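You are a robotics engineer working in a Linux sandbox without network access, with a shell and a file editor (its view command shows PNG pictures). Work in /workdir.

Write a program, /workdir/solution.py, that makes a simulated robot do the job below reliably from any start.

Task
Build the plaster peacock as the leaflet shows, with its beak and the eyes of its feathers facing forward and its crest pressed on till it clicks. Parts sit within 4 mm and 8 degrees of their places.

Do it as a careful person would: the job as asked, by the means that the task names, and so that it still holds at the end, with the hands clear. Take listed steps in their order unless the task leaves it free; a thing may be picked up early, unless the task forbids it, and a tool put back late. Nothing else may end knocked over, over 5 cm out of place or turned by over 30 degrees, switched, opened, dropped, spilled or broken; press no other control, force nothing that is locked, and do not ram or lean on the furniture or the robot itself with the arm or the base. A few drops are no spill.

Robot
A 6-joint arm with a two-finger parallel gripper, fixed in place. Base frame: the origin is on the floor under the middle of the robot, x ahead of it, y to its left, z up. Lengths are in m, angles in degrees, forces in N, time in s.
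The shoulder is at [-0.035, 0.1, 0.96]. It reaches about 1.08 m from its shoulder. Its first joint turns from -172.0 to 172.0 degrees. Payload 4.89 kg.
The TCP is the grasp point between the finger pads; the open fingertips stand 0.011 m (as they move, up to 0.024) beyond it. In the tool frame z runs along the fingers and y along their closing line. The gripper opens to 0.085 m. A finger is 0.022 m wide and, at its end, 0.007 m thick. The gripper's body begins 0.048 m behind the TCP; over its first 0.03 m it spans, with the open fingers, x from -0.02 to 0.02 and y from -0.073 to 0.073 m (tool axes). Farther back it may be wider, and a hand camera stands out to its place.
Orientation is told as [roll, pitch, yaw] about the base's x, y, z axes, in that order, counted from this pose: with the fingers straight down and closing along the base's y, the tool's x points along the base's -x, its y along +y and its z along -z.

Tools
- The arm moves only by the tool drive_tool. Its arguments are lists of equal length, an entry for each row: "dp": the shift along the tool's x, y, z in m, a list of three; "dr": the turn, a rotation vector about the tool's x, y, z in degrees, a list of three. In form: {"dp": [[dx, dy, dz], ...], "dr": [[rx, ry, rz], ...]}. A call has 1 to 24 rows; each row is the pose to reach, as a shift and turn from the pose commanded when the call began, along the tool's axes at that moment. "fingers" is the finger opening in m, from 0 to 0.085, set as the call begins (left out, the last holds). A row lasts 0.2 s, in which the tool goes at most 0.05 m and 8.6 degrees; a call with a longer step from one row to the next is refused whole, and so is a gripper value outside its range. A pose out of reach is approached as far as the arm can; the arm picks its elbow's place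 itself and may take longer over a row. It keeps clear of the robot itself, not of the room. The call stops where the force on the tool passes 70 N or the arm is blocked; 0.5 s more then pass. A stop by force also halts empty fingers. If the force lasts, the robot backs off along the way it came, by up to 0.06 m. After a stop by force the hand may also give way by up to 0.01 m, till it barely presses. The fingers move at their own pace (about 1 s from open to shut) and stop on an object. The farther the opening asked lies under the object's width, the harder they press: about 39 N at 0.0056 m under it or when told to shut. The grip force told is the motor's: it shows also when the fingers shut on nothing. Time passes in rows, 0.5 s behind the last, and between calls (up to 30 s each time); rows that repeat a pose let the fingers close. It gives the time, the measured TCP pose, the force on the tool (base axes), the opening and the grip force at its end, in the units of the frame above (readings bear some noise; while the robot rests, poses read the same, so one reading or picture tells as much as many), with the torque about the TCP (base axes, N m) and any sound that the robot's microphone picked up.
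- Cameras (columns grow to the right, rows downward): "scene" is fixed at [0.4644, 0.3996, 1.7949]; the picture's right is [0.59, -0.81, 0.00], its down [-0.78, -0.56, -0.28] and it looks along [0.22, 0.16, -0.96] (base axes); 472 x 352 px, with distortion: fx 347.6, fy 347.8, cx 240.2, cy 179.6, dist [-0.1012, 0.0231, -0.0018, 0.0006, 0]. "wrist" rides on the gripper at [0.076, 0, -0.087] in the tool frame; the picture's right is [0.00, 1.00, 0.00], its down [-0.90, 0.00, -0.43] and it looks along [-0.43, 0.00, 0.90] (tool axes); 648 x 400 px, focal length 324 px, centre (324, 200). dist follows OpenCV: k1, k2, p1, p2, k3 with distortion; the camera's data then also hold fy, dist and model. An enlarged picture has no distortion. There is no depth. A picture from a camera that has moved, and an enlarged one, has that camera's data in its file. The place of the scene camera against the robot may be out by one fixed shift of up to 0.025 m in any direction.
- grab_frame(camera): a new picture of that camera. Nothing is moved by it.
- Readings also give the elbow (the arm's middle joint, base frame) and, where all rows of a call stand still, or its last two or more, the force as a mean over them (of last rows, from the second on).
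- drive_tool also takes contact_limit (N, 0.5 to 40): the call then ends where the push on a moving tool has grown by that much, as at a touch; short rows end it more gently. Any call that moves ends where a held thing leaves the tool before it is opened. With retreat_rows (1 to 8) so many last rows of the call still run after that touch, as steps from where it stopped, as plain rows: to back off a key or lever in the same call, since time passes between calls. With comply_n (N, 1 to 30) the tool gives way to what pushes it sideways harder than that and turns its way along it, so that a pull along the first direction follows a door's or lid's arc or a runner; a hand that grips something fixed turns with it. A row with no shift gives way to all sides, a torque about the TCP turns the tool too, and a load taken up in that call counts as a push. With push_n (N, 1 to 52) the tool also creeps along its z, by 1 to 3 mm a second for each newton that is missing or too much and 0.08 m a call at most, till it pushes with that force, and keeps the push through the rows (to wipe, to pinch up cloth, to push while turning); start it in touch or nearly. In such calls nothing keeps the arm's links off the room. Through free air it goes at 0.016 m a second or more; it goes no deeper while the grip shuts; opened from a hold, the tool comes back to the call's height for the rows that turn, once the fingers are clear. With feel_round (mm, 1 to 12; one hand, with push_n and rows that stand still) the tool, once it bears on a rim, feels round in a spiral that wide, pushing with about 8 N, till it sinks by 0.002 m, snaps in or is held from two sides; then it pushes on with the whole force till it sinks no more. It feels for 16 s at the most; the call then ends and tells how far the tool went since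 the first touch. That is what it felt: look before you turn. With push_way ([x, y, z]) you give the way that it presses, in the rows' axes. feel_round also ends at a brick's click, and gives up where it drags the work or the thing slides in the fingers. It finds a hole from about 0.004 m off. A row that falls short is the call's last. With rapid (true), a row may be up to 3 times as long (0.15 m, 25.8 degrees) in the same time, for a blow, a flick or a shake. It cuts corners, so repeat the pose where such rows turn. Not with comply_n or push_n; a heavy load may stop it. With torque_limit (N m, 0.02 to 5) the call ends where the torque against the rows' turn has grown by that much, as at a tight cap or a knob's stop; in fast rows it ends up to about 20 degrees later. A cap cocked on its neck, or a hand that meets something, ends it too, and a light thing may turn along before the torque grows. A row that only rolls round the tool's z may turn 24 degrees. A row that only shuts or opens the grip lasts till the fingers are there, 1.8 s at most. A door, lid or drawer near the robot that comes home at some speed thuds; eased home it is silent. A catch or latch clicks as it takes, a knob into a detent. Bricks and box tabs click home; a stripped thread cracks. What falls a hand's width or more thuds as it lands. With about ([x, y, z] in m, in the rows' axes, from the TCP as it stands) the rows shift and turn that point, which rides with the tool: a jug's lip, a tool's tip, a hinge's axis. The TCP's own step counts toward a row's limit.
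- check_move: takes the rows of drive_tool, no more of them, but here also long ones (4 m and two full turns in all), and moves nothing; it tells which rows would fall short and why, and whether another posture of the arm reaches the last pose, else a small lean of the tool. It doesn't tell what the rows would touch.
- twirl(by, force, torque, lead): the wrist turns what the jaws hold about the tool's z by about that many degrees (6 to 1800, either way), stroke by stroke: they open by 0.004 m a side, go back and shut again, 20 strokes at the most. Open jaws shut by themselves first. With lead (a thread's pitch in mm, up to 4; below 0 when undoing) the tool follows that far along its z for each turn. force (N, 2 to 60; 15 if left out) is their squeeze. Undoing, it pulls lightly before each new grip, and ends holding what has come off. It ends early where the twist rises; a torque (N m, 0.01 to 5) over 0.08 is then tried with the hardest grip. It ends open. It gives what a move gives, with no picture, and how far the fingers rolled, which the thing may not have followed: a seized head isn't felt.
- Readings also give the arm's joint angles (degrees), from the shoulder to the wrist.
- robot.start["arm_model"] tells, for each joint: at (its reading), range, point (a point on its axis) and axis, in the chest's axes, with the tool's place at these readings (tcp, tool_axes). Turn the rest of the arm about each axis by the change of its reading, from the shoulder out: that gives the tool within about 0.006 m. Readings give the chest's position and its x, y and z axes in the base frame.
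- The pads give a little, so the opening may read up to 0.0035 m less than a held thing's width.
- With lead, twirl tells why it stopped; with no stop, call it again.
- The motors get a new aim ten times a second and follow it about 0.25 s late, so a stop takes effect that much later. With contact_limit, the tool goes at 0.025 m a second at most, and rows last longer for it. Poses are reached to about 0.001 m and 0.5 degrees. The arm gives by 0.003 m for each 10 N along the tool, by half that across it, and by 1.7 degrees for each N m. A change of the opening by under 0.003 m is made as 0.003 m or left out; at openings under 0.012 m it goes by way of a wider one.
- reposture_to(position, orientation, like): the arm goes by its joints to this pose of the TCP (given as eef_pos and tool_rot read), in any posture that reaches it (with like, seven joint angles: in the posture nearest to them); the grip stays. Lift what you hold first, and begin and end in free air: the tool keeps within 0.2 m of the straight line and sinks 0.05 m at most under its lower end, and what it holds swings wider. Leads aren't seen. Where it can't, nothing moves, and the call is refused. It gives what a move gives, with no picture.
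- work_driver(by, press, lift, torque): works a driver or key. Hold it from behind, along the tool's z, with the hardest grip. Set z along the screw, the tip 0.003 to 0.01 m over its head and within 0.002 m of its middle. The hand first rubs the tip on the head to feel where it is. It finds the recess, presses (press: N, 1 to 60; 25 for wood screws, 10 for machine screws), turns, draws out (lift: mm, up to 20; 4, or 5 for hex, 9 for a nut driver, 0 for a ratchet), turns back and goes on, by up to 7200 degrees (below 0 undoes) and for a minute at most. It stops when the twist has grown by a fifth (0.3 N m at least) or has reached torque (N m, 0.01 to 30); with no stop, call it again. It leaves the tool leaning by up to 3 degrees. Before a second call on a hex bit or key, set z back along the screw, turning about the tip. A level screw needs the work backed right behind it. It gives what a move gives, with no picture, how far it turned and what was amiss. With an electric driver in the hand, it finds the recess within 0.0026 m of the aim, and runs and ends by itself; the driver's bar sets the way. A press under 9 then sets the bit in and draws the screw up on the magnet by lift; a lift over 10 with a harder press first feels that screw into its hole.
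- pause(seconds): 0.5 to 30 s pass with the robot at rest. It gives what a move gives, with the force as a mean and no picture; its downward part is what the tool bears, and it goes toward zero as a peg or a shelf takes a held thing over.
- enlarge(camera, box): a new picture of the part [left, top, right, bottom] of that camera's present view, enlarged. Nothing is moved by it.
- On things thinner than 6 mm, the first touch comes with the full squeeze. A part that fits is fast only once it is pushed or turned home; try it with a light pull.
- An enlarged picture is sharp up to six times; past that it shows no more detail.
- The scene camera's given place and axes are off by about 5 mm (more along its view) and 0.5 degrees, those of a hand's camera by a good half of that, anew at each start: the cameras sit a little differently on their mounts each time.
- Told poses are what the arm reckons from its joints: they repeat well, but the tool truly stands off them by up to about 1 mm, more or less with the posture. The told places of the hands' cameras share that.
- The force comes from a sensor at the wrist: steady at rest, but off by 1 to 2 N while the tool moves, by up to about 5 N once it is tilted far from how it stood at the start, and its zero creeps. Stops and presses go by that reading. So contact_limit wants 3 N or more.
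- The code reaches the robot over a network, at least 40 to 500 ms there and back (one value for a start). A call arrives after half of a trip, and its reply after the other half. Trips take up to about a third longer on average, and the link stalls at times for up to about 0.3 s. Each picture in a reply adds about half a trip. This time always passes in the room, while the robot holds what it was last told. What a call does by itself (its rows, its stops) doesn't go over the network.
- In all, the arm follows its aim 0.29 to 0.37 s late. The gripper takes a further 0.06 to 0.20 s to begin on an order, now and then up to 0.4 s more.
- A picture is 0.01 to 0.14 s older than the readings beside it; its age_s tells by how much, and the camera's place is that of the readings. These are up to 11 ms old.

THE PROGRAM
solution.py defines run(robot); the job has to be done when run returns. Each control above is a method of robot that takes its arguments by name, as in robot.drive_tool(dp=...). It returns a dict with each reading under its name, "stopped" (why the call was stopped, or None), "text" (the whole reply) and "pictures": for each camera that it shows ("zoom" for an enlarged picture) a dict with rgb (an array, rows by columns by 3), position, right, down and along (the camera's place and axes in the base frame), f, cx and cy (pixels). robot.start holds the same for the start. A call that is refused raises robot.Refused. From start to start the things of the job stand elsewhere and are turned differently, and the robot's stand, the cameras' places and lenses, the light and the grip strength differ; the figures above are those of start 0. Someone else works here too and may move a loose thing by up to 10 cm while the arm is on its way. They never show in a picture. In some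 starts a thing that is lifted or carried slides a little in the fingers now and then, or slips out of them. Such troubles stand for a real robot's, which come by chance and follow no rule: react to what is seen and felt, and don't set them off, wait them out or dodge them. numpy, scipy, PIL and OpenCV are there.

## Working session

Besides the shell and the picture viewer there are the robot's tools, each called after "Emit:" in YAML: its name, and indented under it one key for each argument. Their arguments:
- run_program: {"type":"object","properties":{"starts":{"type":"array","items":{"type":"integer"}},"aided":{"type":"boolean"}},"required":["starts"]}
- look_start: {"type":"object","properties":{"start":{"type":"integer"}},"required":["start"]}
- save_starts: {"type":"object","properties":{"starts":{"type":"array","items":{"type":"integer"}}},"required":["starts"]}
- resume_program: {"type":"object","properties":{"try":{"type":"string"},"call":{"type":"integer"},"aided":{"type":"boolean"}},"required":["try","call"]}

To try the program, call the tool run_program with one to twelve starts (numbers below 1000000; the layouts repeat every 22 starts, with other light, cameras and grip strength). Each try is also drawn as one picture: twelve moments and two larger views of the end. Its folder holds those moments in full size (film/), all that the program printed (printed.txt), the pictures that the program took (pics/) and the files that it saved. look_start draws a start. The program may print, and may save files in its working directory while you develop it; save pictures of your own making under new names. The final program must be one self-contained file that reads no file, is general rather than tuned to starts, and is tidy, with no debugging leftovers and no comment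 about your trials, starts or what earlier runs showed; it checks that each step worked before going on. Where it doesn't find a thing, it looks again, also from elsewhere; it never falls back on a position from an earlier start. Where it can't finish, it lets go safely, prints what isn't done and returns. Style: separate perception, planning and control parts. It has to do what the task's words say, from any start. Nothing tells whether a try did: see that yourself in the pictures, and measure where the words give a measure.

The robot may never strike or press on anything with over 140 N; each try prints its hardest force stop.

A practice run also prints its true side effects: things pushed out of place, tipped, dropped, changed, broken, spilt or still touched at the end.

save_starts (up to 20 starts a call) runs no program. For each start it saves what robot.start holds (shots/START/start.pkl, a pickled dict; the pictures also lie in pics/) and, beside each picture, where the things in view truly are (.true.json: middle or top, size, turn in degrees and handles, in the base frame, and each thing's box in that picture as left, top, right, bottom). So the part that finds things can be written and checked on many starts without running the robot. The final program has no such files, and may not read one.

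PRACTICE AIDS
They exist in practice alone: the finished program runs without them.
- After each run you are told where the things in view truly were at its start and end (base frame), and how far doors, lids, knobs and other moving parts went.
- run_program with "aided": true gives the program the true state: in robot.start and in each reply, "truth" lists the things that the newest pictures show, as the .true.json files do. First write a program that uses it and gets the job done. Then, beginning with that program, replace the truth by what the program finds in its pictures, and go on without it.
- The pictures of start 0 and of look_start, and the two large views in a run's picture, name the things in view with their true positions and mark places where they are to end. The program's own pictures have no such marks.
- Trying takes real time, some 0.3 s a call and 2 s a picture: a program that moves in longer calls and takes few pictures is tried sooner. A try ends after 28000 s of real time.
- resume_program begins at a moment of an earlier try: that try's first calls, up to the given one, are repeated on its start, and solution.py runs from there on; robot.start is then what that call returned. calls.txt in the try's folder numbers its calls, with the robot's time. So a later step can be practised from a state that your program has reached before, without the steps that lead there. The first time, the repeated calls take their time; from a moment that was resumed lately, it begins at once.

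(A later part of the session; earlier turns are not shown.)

```bash
cd /workdir; cat src/h_hands.py src/e_control.py src/f_rig.py
```

```text
# ============================================================================
# The job: handling things
# ============================================================================

NUDGES = [(0, 0), (0, 0), (1.2, 0), (-1.2, 0), (0, 1.2), (0, -1.2), (2.4, 0.5), (-2.4, -0.5), (2, -1.2), (-2, 1.2)]


class Hands:
    """Takes things up, plugs them in, sets them down and slides the plinth."""

    def __init__(self, rig, scout):
        self.rig, self.arm, self.world, self.scout = rig, rig.arm, rig.world, scout
        self.failed_grips = []

    def hover_over(self, thing, grip):
        """Stands off from a thing and looks; tells whether all is still as planned."""
        before = thing.pose
        self.rig.go(thing.pose @ grip.tool @ shift(z=-STAND_OFF), grip.opening)
        picture = self.rig.look()
        if self.scout.glance(picture):
            return False
        if thing.seat and thing.seat.host.kind is BLOCK:
            self.scout.confirm(thing.seat.host, picture)
        self.scout.confirm(thing, picture if thing.kind is PLINTH else self.rig.look(thing.window()))
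        return (np.linalg.norm(thing.middle - moved(before, thing.kind.centre)) < 4 * MM
                and gap(before, thing.pose)[1] < 5)

    def close_on(self, thing, grip):
        arm, tool = self.arm, thing.pose @ grip.tool
        arm.line(tool @ shift(z=-0.85 * STAND_OFF))
        reached = not self.rig.nose(tool, 5 * MM, 5)
        if reached:
            arm.line(tool)
            arm.pinch(grip.width)
        if not reached or arm.squeeze < FIRM or not -7 * MM < arm.width - grip.width < 2 * MM:
            self.failed_grips.append(grip)
            self.let_go(grip)
            raise Trouble(f"the fingers got no proper hold of the {thing}")

    def let_go(self, grip):
        self.arm.fingers(grip.opening)
        self.rig.held = None
        self.arm.line(self.arm.pose @ shift(z=-STAND_OFF), 8 * MM)

    def take(self, thing, seats, keep_free):
        """Picks a thing up in a grip that leads to one of the seats, or to a rest if none are given."""
        for _ in range(4):
            pick = Transfer(self.world, thing, seats, keep_free).pick(self.failed_grips)
            if not pick:
                raise NoWay(f"there is no way to take the {thing}")
            thing.pose = pick.pose
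            if self.hover_over(thing, pick.grip):
                break
        else:
            raise Trouble(f"the place of the {thing} is unclear")
        self.close_on(thing, pick.grip)
        rig, way_out = self.rig, Stop(thing.pose, thing.seat).way_out
        rig.held, rig.grip, thing.seat = thing, pick.grip, None
        self.arm.clicked &= thing.kind is not CREST
        lifted = rigid(position=way_out) @ self.arm.pose
        if rig.nose(lifted, 5 * MM, 8) and rig.nose(lifted, 3 * MM, 12):
            self.failed_grips.append(pick.grip)
            self.let_go(pick.grip)
            raise Trouble(f"the {thing} does not come free")
        self.scout.gauge(rig.look(thing.window()), known=False)

    def put(self, seats, keep_free):
        """Brings the held thing to one of the seats, or to a rest where it can be gripped anew."""
        rig, thing = self.rig, self.rig.held
        for _ in range(4):
            grip = rig.grip
            stop = Transfer(self.world, thing, seats, keep_free).drop(grip)
            if not stop:
                raise NoWay(f"there is no way to put the {thing} down")
            spin = stop.seat and inverse(stop.seat.pose) @ stop.pose
            rig.go(rigid(position=stop.way_out) @ stop.pose @ grip.tool)
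            picture = rig.look()
            changed = self.scout.glance(picture)
            self.scout.gauge(rig.look(thing.window()))
            if stop.seat:
                self.scout.confirm(stop.seat.host, picture)
            far, angle = gap(grip.tool, rig.grip.tool)
            if not changed and far < 5 * MM and angle < 5:
                break
        if stop.seat:
            self.plug(stop.seat, spin)
        else:
            self.set_down(stop.pose)

    def set_down(self, pose):
        rig, thing = self.rig, self.rig.held
        touched = rig.nose(shift(z=5 * MM) @ pose @ rig.grip.tool, 4 * MM, 3)
        if not touched and not rig.nose(shift(z=-8 * MM) @ pose @ rig.grip.tool, MM, 3):
            rig.nose(shift(z=HOVER) @ pose @ rig.grip.tool, 5 * MM, 8)
            raise Trouble(f"the {thing} did not meet the table")
        thing.pose = pose
        self.let_go(rig.grip)

    def lay_down(self, keep_free):
        """Lowers the held thing onto a free part of the table, however it hangs, and lets go."""
        rig, thing = self.rig, self.rig.held
        for (x, y, _), yaw in itertools.product(free_spots(self.world, thing, keep_free), (0, 45, -45, 90, -90, 180)):
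            pose = thing.kind.laid(standing(x, y, 0, yaw) @ rigid(position=-thing.middle) @ thing.pose, self.world.level)
            if any(True for _ in rig.views([shift(z=HOVER) @ pose @ rig.grip.tool])):
                return self.set_down(pose)
        raise NoWay(f"there is no room to lay the {thing} down")

    def plug(self, seat, spin):
        """Steers the held thing into a seat by eye and by touch, pushes it home and lets go."""
        rig, thing = self.rig, self.rig.held

        def tool_for(height, nudge=(0, 0)):
            return seat.pose @ spin @ shift(nudge[0] * MM, nudge[1] * MM, height) @ rig.grip.tool

        def height():
            return (inverse(seat.pose) @ thing.pose)[2, 3]

        def lift(distance):
            return rigid(position=seat.pose[:3, 2] * distance)

        def aim(firm):
            mouth = moved(seat.pose, box_corners((-0.02, -0.02, seat.depth), (0.02, 0.02, seat.depth)))
            picture = rig.look(np.r_[thing.window(4 * MM), mouth])
            self.scout.gauge(picture, firm=firm)
            self.scout.confirm(seat.host, picture)

        try:
            rig.nose(tool_for(seat.depth + AIM), 4 * MM, 4)
            for attempt, nudge in enumerate(NUDGES):
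                aim(firm=attempt > 0)
                rig.nose(tool_for(seat.depth + 3 * MM, nudge), 2 * MM, 4)
                rig.nose(tool_for(-6 * MM, nudge), 1.2 * MM, 5)
                if height() < 0.62 * seat.depth:
                    break
                rig.adopt(lift(seat.depth - height()) @ thing.pose)  # It stands on the seat's rim.
                rig.nose(lift(5 * MM) @ self.arm.pose, 2 * MM, 8)
            else:
                raise Trouble(f"the {thing} does not find its seat")
            rig.nose(lift(-max(height(), 0) - 3 * MM) @ self.arm.pose, 0.8 * MM, 7)
        except Trouble:
            if rig.held:
                rig.nose(lift(seat.depth + HOVER - height()) @ self.arm.pose, 4 * MM, 12)
            raise
        thing.seat = seat
        self.let_go(rig.grip)
        if seat.host.kind is BLOCK:
            self.scout.review(thing)
        else:
            self.scout.inspect([thing])

    def press(self, crest):
        """Presses the crest down with the shut fingertips, ever harder, till it clicks."""
        rig, arm = self.rig, self.arm
        grip = plan_press(self.world, crest)
        tool, down = crest.pose @ grip.tool, -crest.home()[:3, 2]
        rig.go(tool @ shift(z=-STAND_OFF), WIDEST / 2)
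        arm.fingers(0.0)
        try:
            arm.line(rigid(position=-down * 12 * MM) @ tool)
            for force in (5, 14, 20, 27, 35):
                if not rig.nose(rigid(position=down * (6 + force / 2) * MM) @ tool, MM, force) or arm.clicked:
                    break
        finally:
            arm.line(rigid(position=-down * 2 * HOVER) @ tool, 8 * MM)
        if not arm.clicked:
            raise Trouble("the crest did not click")

    def slide_plinth(self, grip, poses):
        """Slides the plinth over the table through the poses."""
        plinth = self.world.one_of(PLINTH)
        if not self.hover_over(plinth, grip):
            return
        self.close_on(plinth, grip)
        held_up = self.arm.follow([shift(z=MM) @ pose @ grip.tool for pose in poses + poses[-1:]], contact_limit=16)
        self.world.put(plinth, self.arm.pose @ inverse(grip.tool))
        self.let_go(grip)
        self.scout.locate_plinth()
        if held_up:
            raise Trouble("the plinth did not slide freely")


# ============================================================================
# Control: the arm, the fingers and the hand's camera
# ============================================================================

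SQUEEZE = 3.3 * MM
HOLDING, FIRM = 4.0, 12.0


class Arm:
    """Moves the tool. Rows are counted from the measured pose, so each call also takes up what the last one lacked."""

    def __init__(self, robot):
        self.robot, self.correction, self.clicked = robot, np.eye(4), False
        self.note(robot.start)
        self.mount = inverse(self.pose) @ told_camera(robot.start["pictures"]["wrist"])

    def note(self, reply):
        axes = Rotation.from_euler("xyz", reply["tool_rot"], degrees=True).as_matrix() * (-1, 1, -1)
        self.pose, self.width = rigid(axes, reply["eef_pos"]), reply["gripper_width"]
        self.squeeze, self.force = reply["finger_force"], np.array(reply.get("mean force", reply["force"]))
        self.clicked |= bool(re.search("heard:.*(snap|click)", reply["text"]))
        return reply["stopped"]

    def follow(self, poses, **options):
        """Runs through the poses, a row for each; returns why it was stopped, or None."""
        for first in range(0, len(poses), 22):
            steps = np.array([untwist(inverse(self.pose) @ pose) for pose in poses[first:first + 22]])
            try:
                stopped = self.note(self.robot.drive_tool(dp=steps[:, :3].tolist(), dr=steps[:, 3:].tolist(), **options))
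            except self.robot.Refused as refusal:
                raise Trouble(f"a move was refused: {refusal}") from refusal
            if stopped:
                return stopped
        return None

    def line(self, goal, stride=15 * MM, **options):
        far, angle = gap(self.pose, goal)
        count = int(max(far / stride, angle / 4)) + 1
        return self.follow([between(self.pose, goal, row / count) for row in range(1, count + 1)] + [goal], **options)

    def sweep(self, postures):
        """Goes by the joints through the postures, halting at each."""
        for posture in postures:
            start = joints_for(self.pose, 30)
            if abs(posture - start).max() < 0.5:
                continue
            rows = joint_rows(start, posture, 36 * MM)
            rows = [(start + rows[0]) / 2, *rows[:-1], posture - (rows[0] - start) / 3, posture, posture]
            stopped = self.follow([tool_at(joints) for joints in rows])
            if not stopped and gap(self.pose, tool_at(posture))[0] > 4 * MM:
                stopped = self.line(tool_at(posture))
            if stopped:
                raise Trouble(f"the arm was held up: {stopped}")
            if gap(self.pose, tool_at(posture))[0] > 10 * MM:
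                raise NoWay("the arm fell short of a pose")

    def fingers(self, opening):
        self.note(self.robot.drive_tool(dp=[[0, 0, 0]] * 2, dr=[[0, 0, 0]] * 2, fingers=opening))

    def pinch(self, width):
        """Grips gently enough for plaster; the fingers are told to shut only where they are too weak for that."""
        for opening in (width - SQUEEZE, width - 2 * SQUEEZE):
            self.fingers(opening)
            if self.squeeze > FIRM:
                return
        if self.width > opening + SQUEEZE:
            self.fingers(width + 3 * SQUEEZE)
            self.fingers(0.0)

    def picture(self, points=None, box=(0, 0, 648, 400)):
        """A picture of the hand's camera, enlarged to the points if some are given."""
        if points is not None:
            local = moved(inverse(self.pose @ self.mount @ self.correction), points)
            flat = np.clip((324, 200) + 324 * local[:, :2] / np.maximum(local[:, 2:], 0.02), 0, (648, 400))
            half = np.clip(((np.ptp(flat, axis=0) + 12) / (648, 400)).max(), 1 / 6, 1) * np.array([324, 200])
            middle = np.clip((flat.min(0) + flat.max(0)) / 2, half, (648, 400) - half)
            box = (*(middle - half), *(middle + half))
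        data = self.robot.enlarge(camera="wrist", box=[int(round(edge)) for edge in box])["pictures"]["zoom"]
        hand = Thing(hand_kind(round(self.width, 3)), self.pose)
        return Picture(data, self.pose @ self.mount, self.correction, hand)


class Rig:
    """The arm among the things, and the thing that it holds."""

    def __init__(self, robot):
        self.arm, self.world = Arm(robot), World()
        self.held = self.grip = None

    def track(self):
        """Moves the held thing along with the tool; it is given up for lost when the pads press on nothing."""
        if self.held and (self.arm.squeeze < HOLDING or self.arm.width < 3 * MM):
            lost, self.held = self.held, None
            self.world.things.remove(lost)
            raise Trouble(f"the {lost} has slipped out of the fingers")
        if self.held:
            self.held.pose = self.arm.pose @ inverse(self.grip.tool)

    def adopt(self, pose):
        """Takes note that the held thing has come to this pose between the pads."""
        self.held.pose, self.grip = pose, self.grip.with_tool(inverse(pose) @ self.arm.pose)

    def go(self, tool, opening=None):
        """Travels to a pose on a free path; empty fingers may take a new opening on the way."""
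        load = self.held and (self.held.kind, inverse(self.grip.tool))
        room = Room(self.world.without(self.held), self.world.level)
        postures = plan_path(room, self.arm.pose, tool, max(opening or 0, self.arm.width), load)
        if opening and abs(opening - self.arm.width) > 3 * MM:
            self.arm.fingers(opening)
        try:
            self.arm.sweep(postures)
        finally:
            self.track()

    def nose(self, tool, stride, limit):
        """Goes straight to a pose; tells whether it touched something with `limit` newtons on the way."""
        touched = self.arm.line(tool, stride, contact_limit=limit)
        self.track()
        return bool(touched)

    def look(self, points=None):
        picture = self.arm.picture(points)
        if self.held:
            picture.load = {self.held: copy.copy(self.held)}
        return picture

    def looks(self, poses, points, count):
        """Pictures of the points from the first few poses that it can get to; the camera looks past a held thing."""
        nod = CAMERA @ turn("x", -15 if self.held else 0) @ inverse(CAMERA)
        return [self.look(points) for _ in itertools.islice(self.views(pose @ nod for pose in poses), count)]

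    def views(self, poses):
        """Goes to each of the poses that it can get to."""
        for pose in poses:
            try:
                self.go(pose, None if self.held else WIDEST)
            except NoWay:
                continue
            yield pose
```

```bash
cd /workdir; cat src/g_scout.py src/c2_world.py
```

```text
# ============================================================================
# The job: looking for things
# ============================================================================

WANTED = {kind: len(step.places) for kind in (PINK, PURPLE, YELLOW, GREEN, BODY, NECK, CREST)
          for step in STEPS if step.kind is kind}
SURE, SEEN = 0.72, 0.45


class Scout:
    """Takes the hand's camera round and keeps the world up to date."""

    def __init__(self, rig):
        self.rig, self.world, self.azimuth = rig, rig.world, 0.0

    def first_look(self, scene):
        """Finds the plinth, the table and the leaflet, beginning in the direction that the scene camera watches."""
        world = self.world
        world.level = SHOULDER[2] - 0.22
        middle = Picture(scene, told_camera(scene)).on_level(np.array(scene["rgb"].shape[1::-1]) / 2, world.level)
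        plinth, pictures = self.search_plinth(heading(middle - SHOULDER))
        world.things, world.level = [plinth], plinth.pose[2, 3]
        self.azimuth = heading(plinth.middle - SHOULDER)
        leaflet = find_leaflet(world, pictures, map_table(world, pictures))
        if not leaflet:
            pictures += self.overview(self.azimuth + 8)
            leaflet = find_leaflet(world, pictures, map_table(world, pictures))
        world.things += [leaflet] if leaflet else []
        pictures = self.fan_pictures(5, 0.05)
        self.rig.arm.correction = calibrate(plinth, pictures, world.things)
        world.level = plinth.pose[2, 3]
        if len(pictures) < 3 or any(Match(*Edges(plinth, picture, world.things, MM).counts(plinth.pose)).share < SEEN
                                    for picture in pictures):
            world.things = []
            raise Trouble("the pictures of the plinth do not agree")

    def overview(self, azimuth):
        return [self.rig.look() for _ in self.rig.views(overviews(azimuth, self.world.level))]

    def search_plinth(self, azimuth):
        for offset in (0, 10, 45, -45, 90, -90):
            pictures = self.overview(azimuth + offset)
            plinth = find_plinth(pictures)
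            if plinth:
                return plinth, pictures
        raise Trouble("the plinth is not to be seen")

    def fan_pictures(self, count, size):
        fan = moved(self.world.one_of(PLINTH).pose, PLINTH.painted_centre)
        return self.rig.looks(calibration_views(fan), fan + box_corners([-size] * 3, [size] * 3), count)

    def refit(self, thing, pictures, reaches, spread):
        """Corrects the pose of something that stands on the table, if the pictures show it near there."""
        pose, level = thing.pose, self.world.level
        trial = Thing(thing.kind, thing.kind.laid(pose, level) if pose[2, 2] < 0.9
                      else standing(*pose[:2, 3], level + thing.kind.foot, heading(pose[:, 0])))
        match = on_table(trial, pictures, self.world.without(thing), np.array(reaches) * MM, spread * MM)
        if match.share > SEEN:
            self.world.put(thing, trial.pose)
        return match

    def locate_plinth(self):
        plinth = self.world.one_of(PLINTH)

        def share():
            pictures = self.fan_pictures(2, 0.08)
            return self.refit(plinth, pictures, (20, 12, 8, 5, 3, 1.5, 1), 15).share if pictures else 0.0

        if share() < 0.55:
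            found = self.search_plinth(self.azimuth)[0]
            self.world.put(plinth, standing(*found.pose[:2, 3], self.world.level, heading(found.pose[:, 0])))
            if share() < SEEN:
                raise Trouble("the plinth's place is unclear")

    def missing(self):
        return [kind for kind, count in WANTED.items() if len(self.world.all_of(kind)) < count]

    def survey(self):
        """Finds all loose parts anew, and the drying blocks under the feathers."""
        world, rig, pictures = self.world, self.rig, []
        poses = [*overviews(self.azimuth, world.level)][::-1] + [*close_views(self.azimuth, world.level)]
        for _ in rig.views(poses):
            pictures.append(rig.look())
            if len(pictures) == 1:
                world.things = [thing for thing in world.things if thing.kind not in WANTED or thing is rig.held
                                or world.built_in(thing)]
            for kind in self.missing():
                for point in sightings(pictures[-1], kind, world)[:4]:
                    thing = kind in self.missing() and self.examine(kind, point)
                    world.things += [thing] if thing else []
            if len(pictures) >= 3 and not self.missing():
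                break
        for block in world.all_of(BLOCK):
            if self.refit(block, pictures[:3], (8, 4, 3), 8).share < 0.55:
                world.things.remove(block)
        seat_in_blocks(world, pictures, rig.held)
        map_table(world, pictures)

    def examine(self, kind, point):
        """The thing of this kind that a closer picture shows round a point, or None."""
        closer = self.rig.look(point + box_corners([-kind.radius] * 3, [kind.radius] * 3))
        thing, score = recognise(kind, closer, point, self.world.level, self.world.things)
        return thing if score > SURE else None

    def glance(self, picture):
        """Looks for small parts that have been moved near the hand; tells whether there are any."""
        world, changed = self.world, False
        for thing in world.without(self.rig.held):
            if thing.kind in (BODY, NECK, CREST) and not thing.seat:
                for point in sightings(picture, thing.kind, world)[:2]:
                    found = (np.linalg.norm((point - self.rig.arm.pose[:3, 3])[:2]) < 0.2
                             and self.examine(thing.kind, point))
                    if found and np.linalg.norm(found.middle - thing.middle) > 4 * MM:
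                        print(f"The {thing} has been moved.")
                        thing.pose, changed = found.pose, True
                        break
        return changed

    def confirm(self, thing, picture):
        """Corrects the pose of a thing from a near picture, which has to show it about there."""
        if thing.seat:
            trial, others = copy.copy(thing), self.world.without(thing)
            if thing.seat.host.kind is BLOCK:
                match = in_block(trial, [picture], others)
            else:
                match = fit_seated(trial, [picture], others, [(inverse(thing.home()) @ thing.pose)[2, 3]])
            self.world.put(thing, trial.pose if match.share > SEEN else thing.pose)
        elif thing.kind in WANTED:
            match = self.refit(thing, [picture], (6, 3, 1.5, 1, 0.6), 5)
        else:
            match = self.refit(thing, [picture], (4, 2, 1, 0.6), 1)
        if match.share < SEEN and match.expected > 30:
            raise Trouble(f"the {thing} is not where it was")

    def gauge(self, picture, known=True, firm=False):
        """Finds how the held thing sits between the pads."""
        rig = self.rig
        match = fit_held(rig.held, rig.arm.pose @ rig.grip.touch, picture, self.world.things, known, firm)
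        if match.share < 0.33:
            rig.track()
            raise Trouble(f"the {rig.held} is hard to make out in the fingers")
        rig.adopt(rig.held.pose)

    def review(self, feather):
        """Finds how a feather has come to lean in a block."""
        world = self.world
        for _ in self.rig.views(face_views(feather, feather.middle)):
            picture = self.rig.look(feather.window(25 * MM))
            found, score = recognise(feather.kind, picture, feather.middle, world.level, world.without(feather))
            if score > SURE and gap(found.pose, feather.pose)[1] < 25:
                feather.pose = found.pose
                return
        raise Trouble(f"the {feather} is not to be seen in the block")

    def inspect(self, parts):
        """Looks built-in parts over. Those that are gone are forgotten; those that sit badly count as not done."""
        plinth = self.world.one_of(PLINTH)
        window = np.vstack([thing.window() for thing in parts] + [moved(plinth.pose, PLINTH.pieces[0].points)])
        pictures = self.rig.looks(face_views(plinth, moved(plinth.pose, (0, 0.02, 0.11))), window, 2)
        if not pictures or self.refit(plinth, pictures, (4, 2, 1, 1), 3).share < SEEN:
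            raise Trouble("the plinth is not where it was")
        for thing in parts:
            if thing in self.world.things:
                self.judge(thing, pictures)

    def judge(self, thing, pictures):
        world, seat, tried = self.world, thing.seat, []
        yaws = {"feather": (0, 180), "body": (0, 180), "neck": (0, 90, 180, 270), "crest": (0,)}[thing.kind.name]
        for yaw in yaws:
            thing.seat = Seat(seat.host, seat.place @ turn("z", yaw), seat.depth) if yaw else seat
            match = fit_seated(thing, pictures, world.things, np.linspace(0, seat.depth, 5))
            tried.append((match.evidence - 15 * bool(yaw), match, thing.seat, thing.pose))
        _, match, thing.seat, thing.pose = max(tried, key=lambda result: result[0])
        off = inverse(thing.home()) @ thing.pose
        allowed = 5.5 * MM if thing.kind is CREST and not self.rig.arm.clicked else 3.5 * MM
        if match.share < SEEN:
            print(f"The {thing} is no longer in its seat.")
            world.things = world.without(thing, *world.riders(thing))
        elif thing.seat is not seat or np.linalg.norm(off[:3, 3]) > allowed or lean(off[:3, 2]) > 7:
            print(f"The {thing} does not sit right.")
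            thing.seat = Seat(seat.host, thing.seat.place.copy(), seat.depth)


# ============================================================================
# Perception: what is known of the table and the things on it
# ============================================================================

class Table:
    """Maps of the table's top: its outline, and where it is bare or bears known things."""

    CELL, REACH = 4 * MM, 1.4

    def __init__(self):
        self.outline = self.usable = np.zeros((int(2 * self.REACH / self.CELL),) * 2, bool)

    def places(self):
        along = (np.arange(len(self.usable)) + 0.5) * self.CELL - self.REACH
        return np.stack(np.meshgrid(along, along, indexing="ij"), -1)

    def cells(self, points):
        index = np.clip(((points[..., :2] + self.REACH) / self.CELL).astype(int), 0, len(self.usable) - 1)
        return index[..., 0], index[..., 1]

    def look_up(self, layer, points):
        return layer[self.cells(points)]

    def room(self, things):
        """For each cell the distance to the table's edge or to the nearest of the things."""
        free = self.usable.astype(np.uint8)
        for thing in things:
            outline = np.column_stack(self.cells(moved(thing.pose, thing.kind.points))[::-1]).astype(np.int32)
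            cv2.fillConvexPoly(free, cv2.convexHull(outline), 0)
        return cv2.distanceTransform(free, cv2.DIST_L2, cv2.DIST_MASK_PRECISE) * self.CELL


class World:
    """The things that have been found, the table, and the height of its top."""

    def __init__(self):
        self.things, self.table, self.level = [], Table(), None

    def all_of(self, kind):
        return [thing for thing in self.things if thing.kind is kind]

    def one_of(self, kind):
        return next(iter(self.all_of(kind)), None)

    def without(self, *left_out):
        return [thing for thing in self.things if thing not in left_out]

    def riders(self, host):
        """The things that are plugged into a host, and those on them."""
        direct = [thing for thing in self.things if thing.seat and thing.seat.host is host]
        return direct + [rider for thing in direct for rider in self.riders(thing)]

    def put(self, thing, pose):
        """Gives a thing a new pose, and takes what is plugged into it along."""
        for rider in self.riders(thing):
            rider.pose = pose @ inverse(thing.pose) @ rider.pose
        thing.pose = pose

    def built_in(self, thing):
        return bool(thing.seat) and (thing.seat.host.kind is PLINTH or self.built_in(thing.seat.host))

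    def vacant(self, pose, mover=None):
        return not any(thing.seat and np.linalg.norm(thing.pose[:3, 3] - pose[:3, 3]) < 8 * MM
                       for thing in self.without(mover))

    def open_places(self, step):
        return [place for place in step.places
                if not any(thing.seat and thing.seat.place is place for thing in self.things)]

    def open_steps(self):
        return [step for step in STEPS if self.open_places(step)]

    def spares(self, step):
        """The parts for a step that are not in their places; only those on the plinth, if there are such."""
        spares = [thing for thing in self.all_of(step.kind)
                  if not (thing.seat and any(thing.seat.place is place for place in step.places))]
        return [thing for thing in spares if self.built_in(thing)] or spares
```

```bash
cd /workdir; cat src/d2_grips.py
```

```text
# ============================================================================
# Planning: grips, and how to bring a part to its seat
# ============================================================================

STAND_OFF = 55 * MM
HOVER, AIM = 25 * MM, 7 * MM


class Grip:
    """The tool's pose in a thing's frame, the thing's width between the pads, and where they touch it (tool frame)."""

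    def __init__(self, kind, tool, width, touch, cost):
        self.kind, self.tool, self.width, self.touch, self.cost = kind, tool, width, touch, cost
        self.opening, self.plan = min(width + 22 * MM, WIDEST), self

    def with_tool(self, tool):
        """The same grip as it has turned out in the hand."""
        grip = Grip(self.kind, tool, self.width, self.touch, self.cost)
        grip.plan = self.plan
        return grip

    def shows_peg(self):
        """Whether the camera has a good view of the thing's peg, if it has one."""
        camera = (self.tool @ CAMERA)[:3, 3]
        to_peg = unit(camera * (1, 1, 0)) * 3.5 * MM + UP * 2 * MM - camera
        depth = min(piece.ray_depths(camera, unit(to_peg)[None])[0] for piece in self.kind.pieces)
        in_view = unit(to_peg) @ (self.tool @ CAMERA)[:3, 2] > 0.92
        return not self.kind.pegged or (in_view and depth > np.linalg.norm(to_peg) - 12 * MM)

    def can_aim(self, room, pose, depth, margin=4 * MM):
        """Whether the camera can watch the thing's peg, if it has one, enter a seat."""
        eye = (pose @ shift(z=depth + AIM) @ self.tool @ CAMERA)[:3, 3]
        rim = unit((self.tool @ CAMERA)[:3, 3] * (1, 1, 0)) * 4 * MM + UP * (depth + AIM / 2)
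        return not self.kind.pegged or (self.shows_peg and not room.hides(moved(pose, rim), eye, margin))

    def poses(self, pose, way_out):
        """Tool poses at a thing: gripping it, backed off from it, and drawing it out."""
        tool = pose @ self.tool
        return [tool, rigid(position=way_out) @ tool, tool @ shift(z=-STAND_OFF),
                rigid(position=way_out / 2) @ tool, tool @ shift(z=-STAND_OFF / 2)]

    def clearances(self, room, poses):
        yield room.round_hand(poses[0], self.width)
        for tool in poses:
            yield room.round_hand(tool, self.opening)


@functools.lru_cache(maxsize=None)
def grips_of(kind):
    """All grips in which the pads close squarely on a pinch and nothing else of the hand touches."""
    grips = []
    for pinch, side in itertools.product(kind.pinches, (1, -1)):
        line = side * np.array(pinch.line, float)
        down = unit(line * line[2] - UP)
        base = rigid(np.c_[np.cross(line, down), line, down], np.array(pinch.middle) * MM)
        for angle, (rank, (x, z)) in itertools.product(range(-180, 180, 10), enumerate(pinch.spots)):
            tool = base @ turn("y", angle) @ shift(-x * MM, 0, -z * MM)
            local = moved(inverse(tool), kind.skin)
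            between_pads = local[(abs(local[:, 0]) < 11 * MM) & (abs(local[:, 2] - 4 * MM) < 19 * MM), 1]
            width, offset = np.ptp(between_pads), (between_pads.max() + between_pads.min()) / 2
            cost = pinch.cost + 0.1 * rank + 0.6 * min(abs(angle) / 45, 2) ** 2
            grip = Grip(kind, tool @ shift(y=offset), width, shift(x * MM, 0, z * MM), cost)
            local = local - (0, offset, 0)
            passing = np.vstack([local + UP * back for back in (0, 0.02, 0.04)])
            if (abs(offset) < 2 * MM and width < WIDEST - 10 * MM
                    and box_distances(local, hand_boxes(round(width, 3))[:, 2:]).min() > 1.5 * MM
                    and box_distances(passing, hand_boxes(round(grip.opening, 3))).min() > 4 * MM):
                grips.append(grip)
    return sorted(grips, key=lambda grip: grip.cost)


class Stop:
    """A pose in which a thing rests, on the table or in a seat."""

    def __init__(self, pose, seat=None, cost=0.0):
        self.pose, self.seat, self.cost = pose, seat, cost
        self.way_out = pose[:3, 2] * (seat.depth + HOVER) if seat else UP * 1.5 * HOVER


def berth_merit(room, grip, pose, way_out, least, slack=0.0):
    """How well the arm can grip a thing at a pose and draw it out; None if it keeps less than `least` off things."""
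    downward = -pose[2, :3] @ grip.tool[:3, 2]
    if downward < 0.4 or room.over_table(pose @ grip.tool, grip.width) < least:
        return None
    poses = grip.poses(pose, way_out)
    postures = list(itertools.takewhile(lambda joints: joints is not None, (joints_for(p, slack) for p in poses)))
    if len(postures) < len(poses) or np.ptp(postures, axis=0).max() > 60:
        return None
    free = AMPLE
    for clearance in itertools.chain(grip.clearances(room, poses), map(room.round_arm, poses[:3], postures)):
        free = min(free, clearance)
        if free < least:
            return None
    return min(free / (12 * MM), 1) + min(np.min(postures, axis=0)[2], 36) / 40 + downward


Pick = namedtuple("Pick", "detours merit grip pose")
Slide = namedtuple("Slide", "grip poses blockers")


class Transfer:
    """Ways to bring a thing to one of the seats, if need be by putting it down and gripping it anew.

    Without seats the goal is any rest that keeps away from the things in `keep_free`.
    """

    def __init__(self, world, thing, seats=(), keep_free=()):
        self.world, self.thing, self.keep_free = world, thing, list(keep_free)
        self.room, self.berths = Room(world.without(thing), world.level), {}
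        self.later_room = Room(world.without(thing) + self.keep_free, world.level)
        self.goals = [Stop(seat.pose, seat) for seat in seats] or self.rests

    def berth(self, grip, stop, taking=False):
        """The merit of a grip at a stop and the thing's pose there, or None."""
        if (grip, stop) not in self.berths:
            self.berths[grip, stop] = max(self._berths(grip, stop, taking), key=lambda berth: berth[0], default=None)
        return self.berths[grip, stop]

    def _berths(self, grip, stop, taking):
        """A grip that is only planned has to meet higher demands than the one that the hand has."""
        least, slack = (4 * MM, 0) if grip is grip.plan else (2 * MM, 3)
        if stop.seat and not taking and (stop.seat.host.kind is PLINTH and grip.cost > 1.9
                                         or not grip.plan.can_aim(self.room, stop.pose, stop.seat.depth, least)):
            return
        room = self.room if taking or stop.seat else self.later_room
        for pose in grip.kind.spun(stop.pose):
            merit = berth_merit(room, grip, pose, stop.way_out, least, slack)
            if merit is not None:
                yield merit - stop.cost, pose

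    def rests(self):
        """Where the thing can be put down for a while."""
        kind, world = self.thing.kind, self.world
        if kind.name == "feather":
            return [Stop(seat.pose, seat) for seat in block_seats(world.things) if world.vacant(seat.pose, self.thing)]
        rests = kind.rests if self.thing.pose[2, 2] < 0.7 else kind.rests[:1]
        return [Stop(standing(x, y, world.level, yaw) @ rest, cost=cost + (rest is not rests[0]))
                for x, y, cost in free_spots(world, self.thing, self.keep_free) for rest in rests
                for yaw in range(0, 30 if kind.turned and rest is rests[0] else 360, 30)]

    def stages(self):
        """The goals, then the rests that are one grip away from these, and so on."""
        stops = self.goals
        for _ in range(2):
            yield stops
            onward = (grip for grip in grips_of(self.thing.kind) if any(self.berth(grip, stop) for stop in stops))
            onward = list(itertools.islice(onward, 12 if stops is self.goals and self.thing.pose[2, 2] > 0.7 else None))
            stops = [rest for rest in self.rests if any(self.berth(grip, rest) for grip in onward)]
        yield stops

    def best(self, offers):
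        """From (merit, grip) pairs the best that leads on: how many rests it needs, its merit, grip and stop."""
        for detours, stops in enumerate(self.stages()):
            options = []
            for merit, grip in sorted(offers, key=lambda offer: -offer[0]):
                berths = [(berth, stop) for stop in stops if (berth := self.berth(grip, stop))]
                if berths:
                    (there, pose), stop = max(berths, key=lambda pair: pair[0][0])
                    options.append((detours, merit + there, grip, Stop(pose, stop.seat)))
                if len(options) == 8:
                    break
            if options:
                return max(options, key=lambda option: option[1])
        return None

    def pick(self, avoid=()):
        """The best way from where the thing lies: rests needed, merit, grip, and the thing's pose for that grip."""
        here = Stop(self.thing.pose, self.thing.seat)
        offers = [(berth[0] - grip.cost - sum(grip is bad for bad in avoid), grip) for grip in grips_of(self.thing.kind)
                  if (berth := self.berth(grip, here, taking=True))]
        best = self.best(offers)
        return best and Pick(*best[:3], self.berth(best[2], here, taking=True)[1])

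    def drop(self, grip):
        """The stop to bring the thing to in the grip that it has; any rest where none leads on."""
        best = self.best([(0, grip)]) or Transfer(self.world, self.thing, (), self.keep_free).best([(0, grip)])
        return best and best[3]


def plan_press(world, crest):
    """How to set the shut fingertips on top of the crest, as upright as can be."""
    room = Room(world.without(crest), world.level)
    for tilt in (0, 10, 20):
        options = []
        for spin, side in itertools.product(range(0, 360, 15), (1, -1)):
            tool = standing(0, 0, CREST.corners[-1, 2], spin) @ turn("y", 180 + side * tilt) @ shift(z=-fingertip(0))
            grip = Grip(CREST, tool, 0.0, np.eye(4), 0.0)
            merit = berth_merit(room, grip, crest.pose, UP * HOVER, 4 * MM)
            options += [] if merit is None else [(merit, grip)]
        if options:
            return max(options, key=lambda option: option[0])[1]
    raise NoWay("there is no way to press the crest")


def blockers_of(world, thing, seats, keep_free):
    """The loose parts without any one of which the thing could be brought to one of the seats."""
    blockers = []
    for other in world.without(thing):
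        if other.kind.pinches and other.kind is not PLINTH and not world.built_in(other):
            emptier = copy.copy(world)
            emptier.things = world.without(other)
            blockers += [other] if Transfer(emptier, thing, seats, keep_free).pick() else []
    return blockers


def stranded_parts(world):
    """The small parts that can be taken up now, but not once the steps before theirs are done."""
    site, built, stranded = world.one_of(PLINTH).pose, [], []
    for step, part in finished_layout():
        thing = next(iter(world.spares(step)), None)
        if thing and thing.kind.name != "feather" and not thing.seat:
            gone = {other.kind for other in built}
            room = Room([other for other in world.without(thing) if other.kind not in gone] + built, world.level)
            if not any(berth_merit(room, grip, pose, UP * HOVER, 7 * MM, -3) is not None
                       for grip in grips_of(thing.kind) for pose in thing.kind.spun(thing.pose)):
                stranded += [thing] if Transfer(world, thing, (), peacock_at(site)).pick() else []
        built.append(Thing(part.kind, site @ part.pose))
    return stranded


def free_spots(world, thing, keep_free, count=3):
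    """Roomy places on the table within easy reach: x, y and a cost."""
    room = world.table.room(world.without(thing) + keep_free)
    places = world.table.places().reshape(-1, 2)
    reach = np.linalg.norm(places - SHOULDER[:2], axis=1)
    costs = (12 * np.maximum(0.11 - room.ravel(), 0) + 8 * np.maximum(abs(reach - 0.66) - 0.14, 0)
             + 0.5 * np.linalg.norm(places - thing.middle[:2], axis=1))
    costs[room.ravel() < thing.kind.radius + 10 * MM] = np.inf
    spots = []
    while len(spots) < count and np.isfinite(costs.min()):
        spots.append((*places[costs.argmin()], costs.min()))
        costs[np.linalg.norm(places - spots[-1][:2], axis=1) < 0.12] = np.inf
    return spots


# ============================================================================
# Planning: where the plinth has to stand for the arm to reach all its seats
# ============================================================================

def finished_layout():
    """All parts with their poses on the plinth, in the order of the steps."""
    poses, layout = {PLINTH: np.eye(4)}, []
    for step in STEPS:
        for place in step.places:
            poses[step.kind] = poses[step.host] @ place
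            layout.append((step, Thing(step.kind, poses[step.kind])))
    return layout


def peacock_at(site):
    """The plinth and all its parts, as they would stand at a site."""
    return [Thing(PLINTH, site)] + [Thing(part.kind, site @ part.pose) for _, part in finished_layout()]


@functools.lru_cache(maxsize=None)
def seat_grips(index):
    """Good grips for a part of the finished layout that keep the hand off the earlier parts, with the part's pose."""
    layout = finished_layout()
    step, part = layout[index]
    earlier = [other for at, (its, other) in enumerate(layout) if at < index or (at > index and its is step)]
    room, found = Room(earlier + [Thing(PLINTH, np.eye(4))], 0.0), []
    for grip, pose in itertools.product(grips_of(step.kind), step.kind.spun(part.pose)[::2]):
        poses = grip.poses(pose, pose[:3, 2] * (step.depth + HOVER))
        if grip.cost < 0.5 and grip.can_aim(room, pose, step.depth) and poses[0][2, 2] < -0.4 and all(
                clearance > 5 * MM for clearance in grip.clearances(room, poses)):
            found.append((grip, pose))
    return found[:24]


class Site:
    """Tells whether the rest of the peacock can be built with the plinth at a pose, and how to slide it there."""

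    STRIDE, SWING, SPAN = 15 * MM, 10, 16

    def __init__(self, world, ignored=()):
        self.world, self.plinth = world, world.one_of(PLINTH)
        self.loose = [thing for thing in world.without(self.plinth, *ignored) if not world.built_in(thing)]
        self.tasks = []
        for index, (step, _) in enumerate(finished_layout()):
            if world.open_places(step):
                gone = {part.kind for _, part in finished_layout()[:index + 1]}
                gone -= {step.kind} if len(world.open_places(step)) > 1 else set()
                around = [thing for thing in self.loose if thing.kind not in gone]
                self.tasks.append((index, step, Room(around, world.level)))

    def serves(self, site, least, slack):
        for task in list(self.tasks):
            index, step, room = task
            options = [(grip, site @ pose) for grip, pose in seat_grips(index)]
            pose = options[0][1]
            way_out = pose[:3, 2] * (step.depth + HOVER)
            if (all(berth_merit(room, grip, at, way_out, least, slack) is None for grip, at in options) or
                    min(room.round_thing(step.kind, at) for at in (pose, rigid(position=way_out) @ pose)) < least):
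                self.tasks.sort(key=lambda other: other is not task)
                return False
        return True

    def slide(self, least, slack, longest):
        """The grip and the plinth's poses on the shortest slide to a place that serves, or None."""
        table, start = self.world.table, self.plinth.pose
        if self.serves(start, least, slack):
            return None, [start]
        room, rim = table.room(self.loose), PLINTH.pieces[2].points
        rim = rim[rim[:, 2] == 0]

        def pose_of(state):
            return standing(*(start[:3, 3] + (state[0] * self.STRIDE, state[1] * self.STRIDE, 0)),
                            heading(start[:, 0]) + state[2] * self.SWING)

        def clearance(state):
            return table.look_up(room, moved(pose_of(state), rim)).min()

        shifts, swings = np.arange(-self.SPAN, self.SPAN + 1), np.arange(-18, 19)
        offsets = np.stack(np.meshgrid(shifts, shifts, indexing="ij"), -1)[:, :, None] * self.STRIDE
        free = np.stack([table.look_up(room, moved(pose_of((0, 0, swing)), rim)[:, :2] + offsets).min(-1)
                         for swing in swings], -1)
        margin = min(9 * MM, clearance((0, 0, 0)) - MM)
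        states = np.stack(np.meshgrid(shifts, shifts, swings, indexing="ij"), -1).reshape(-1, 3)
        lengths, parents = shortest_ways(free > margin, 1 + 60 * np.maximum(AMPLE - free, 0), len(states) // 2)
        around, built = Room(self.loose, self.world.level), self.world.riders(self.plinth)
        riders = [(thing.kind, inverse(start) @ thing.pose) for thing in built]
        grips = [grip for grip in grips_of(PLINTH)
                 if berth_merit(Room(built, self.world.level), grip, start, UP * MM, 4 * MM, 30) is not None]
        for node in np.argsort(lengths):
            if lengths[node] * self.STRIDE > longest or not grips:
                return None
            if node == len(states) // 2 or states[node, :2].sum() % 2 or free.flat[node] < 9 * MM:
                continue
            if self.serves(pose_of(states[node]), least, slack):
                way = [node]
                while parents[way[0]] >= 0:
                    way.insert(0, parents[way[0]])
                poses = [pose_of(state) for state in straightened(
                    states[way], lambda state: clearance(state) >= min(free.flat[way].min(), 15 * MM) - 0.5 * MM)]
                if all(around.round_thing(kind, pose @ place) > 8 * MM for pose in poses for kind, place in riders):
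                    grip = next((grip for grip in grips if can_slide(around, grip, poses)), None)
                    if grip:
                        return grip, poses
        return None


def shortest_ways(open_cells, weights, source):
    """Dijkstra's lengths and parents over the open cells of a grid."""
    numbers = np.arange(open_cells.size).reshape(open_cells.shape)
    padded = np.pad(np.where(open_cells, numbers, -1), 1, constant_values=-1)
    links = []
    for step in itertools.product((-1, 0, 1), repeat=3):
        others = np.roll(padded, step, (0, 1, 2))[1:-1, 1:-1, 1:-1]
        linked = open_cells & (others >= 0) & any(step)
        links.append((weights[linked] * np.linalg.norm(step), others[linked], numbers[linked]))
    costs, sources, targets = map(np.concatenate, zip(*links))
    return dijkstra(coo_matrix((costs, (sources, targets)), (numbers.size,) * 2).tocsr(),
                    indices=source, return_predecessors=True)


def straightened(way, allowed):
    """States half a cell apart along a way through a grid, with its corners cut where that is allowed."""
    states, at = [way[0]], 0
    while at < len(way) - 1:
        for to in range(len(way) - 1, at, -1):
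            line = np.linspace(way[at], way[to], 2 * abs(way[to] - way[at]).max() + 1)[1:]
            if to == at + 1 or all(map(allowed, line)):
                break
        states.extend(line)
        at = to
    return states


def can_slide(room, grip, poses):
    tools = [pose @ grip.tool for pose in poses]
    if any(berth_merit(room, grip, pose, UP * 5 * MM, 6 * MM) is None for pose in (poses[0], poses[-1])):
        return False
    postures = [joints_for(tool) for tool in tools]
    return (all(joints is not None for joints in postures) and abs(np.diff(postures, axis=0)).max() < 30
            and all(room.round_robot(joints, grip.width) > 5 * MM for joints in postures)
            and Room([], room.level).round_hand(tools[0], grip.opening) > 5 * MM)


def plan_slide(world):
    """The grip, the plinth's poses on its way, and the parts to clear away first; None if all can or must stay."""
    if Site(world).serves(world.one_of(PLINTH).pose, 6 * MM, 0):
        return None
    small = [thing for thing in world.things if thing.kind in (BODY, NECK, CREST) and not thing.seat]
    for least, slack, longest in ((11 * MM, -6, 0.3), (8 * MM, -2, 0.7)):
        for count in range(len(small) + 1):
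            for ignored in itertools.combinations(small, count):
                slide = Site(world, ignored).slide(least, slack, longest)
                if slide:
                    return Slide(*slide, list(ignored))
    return None
```

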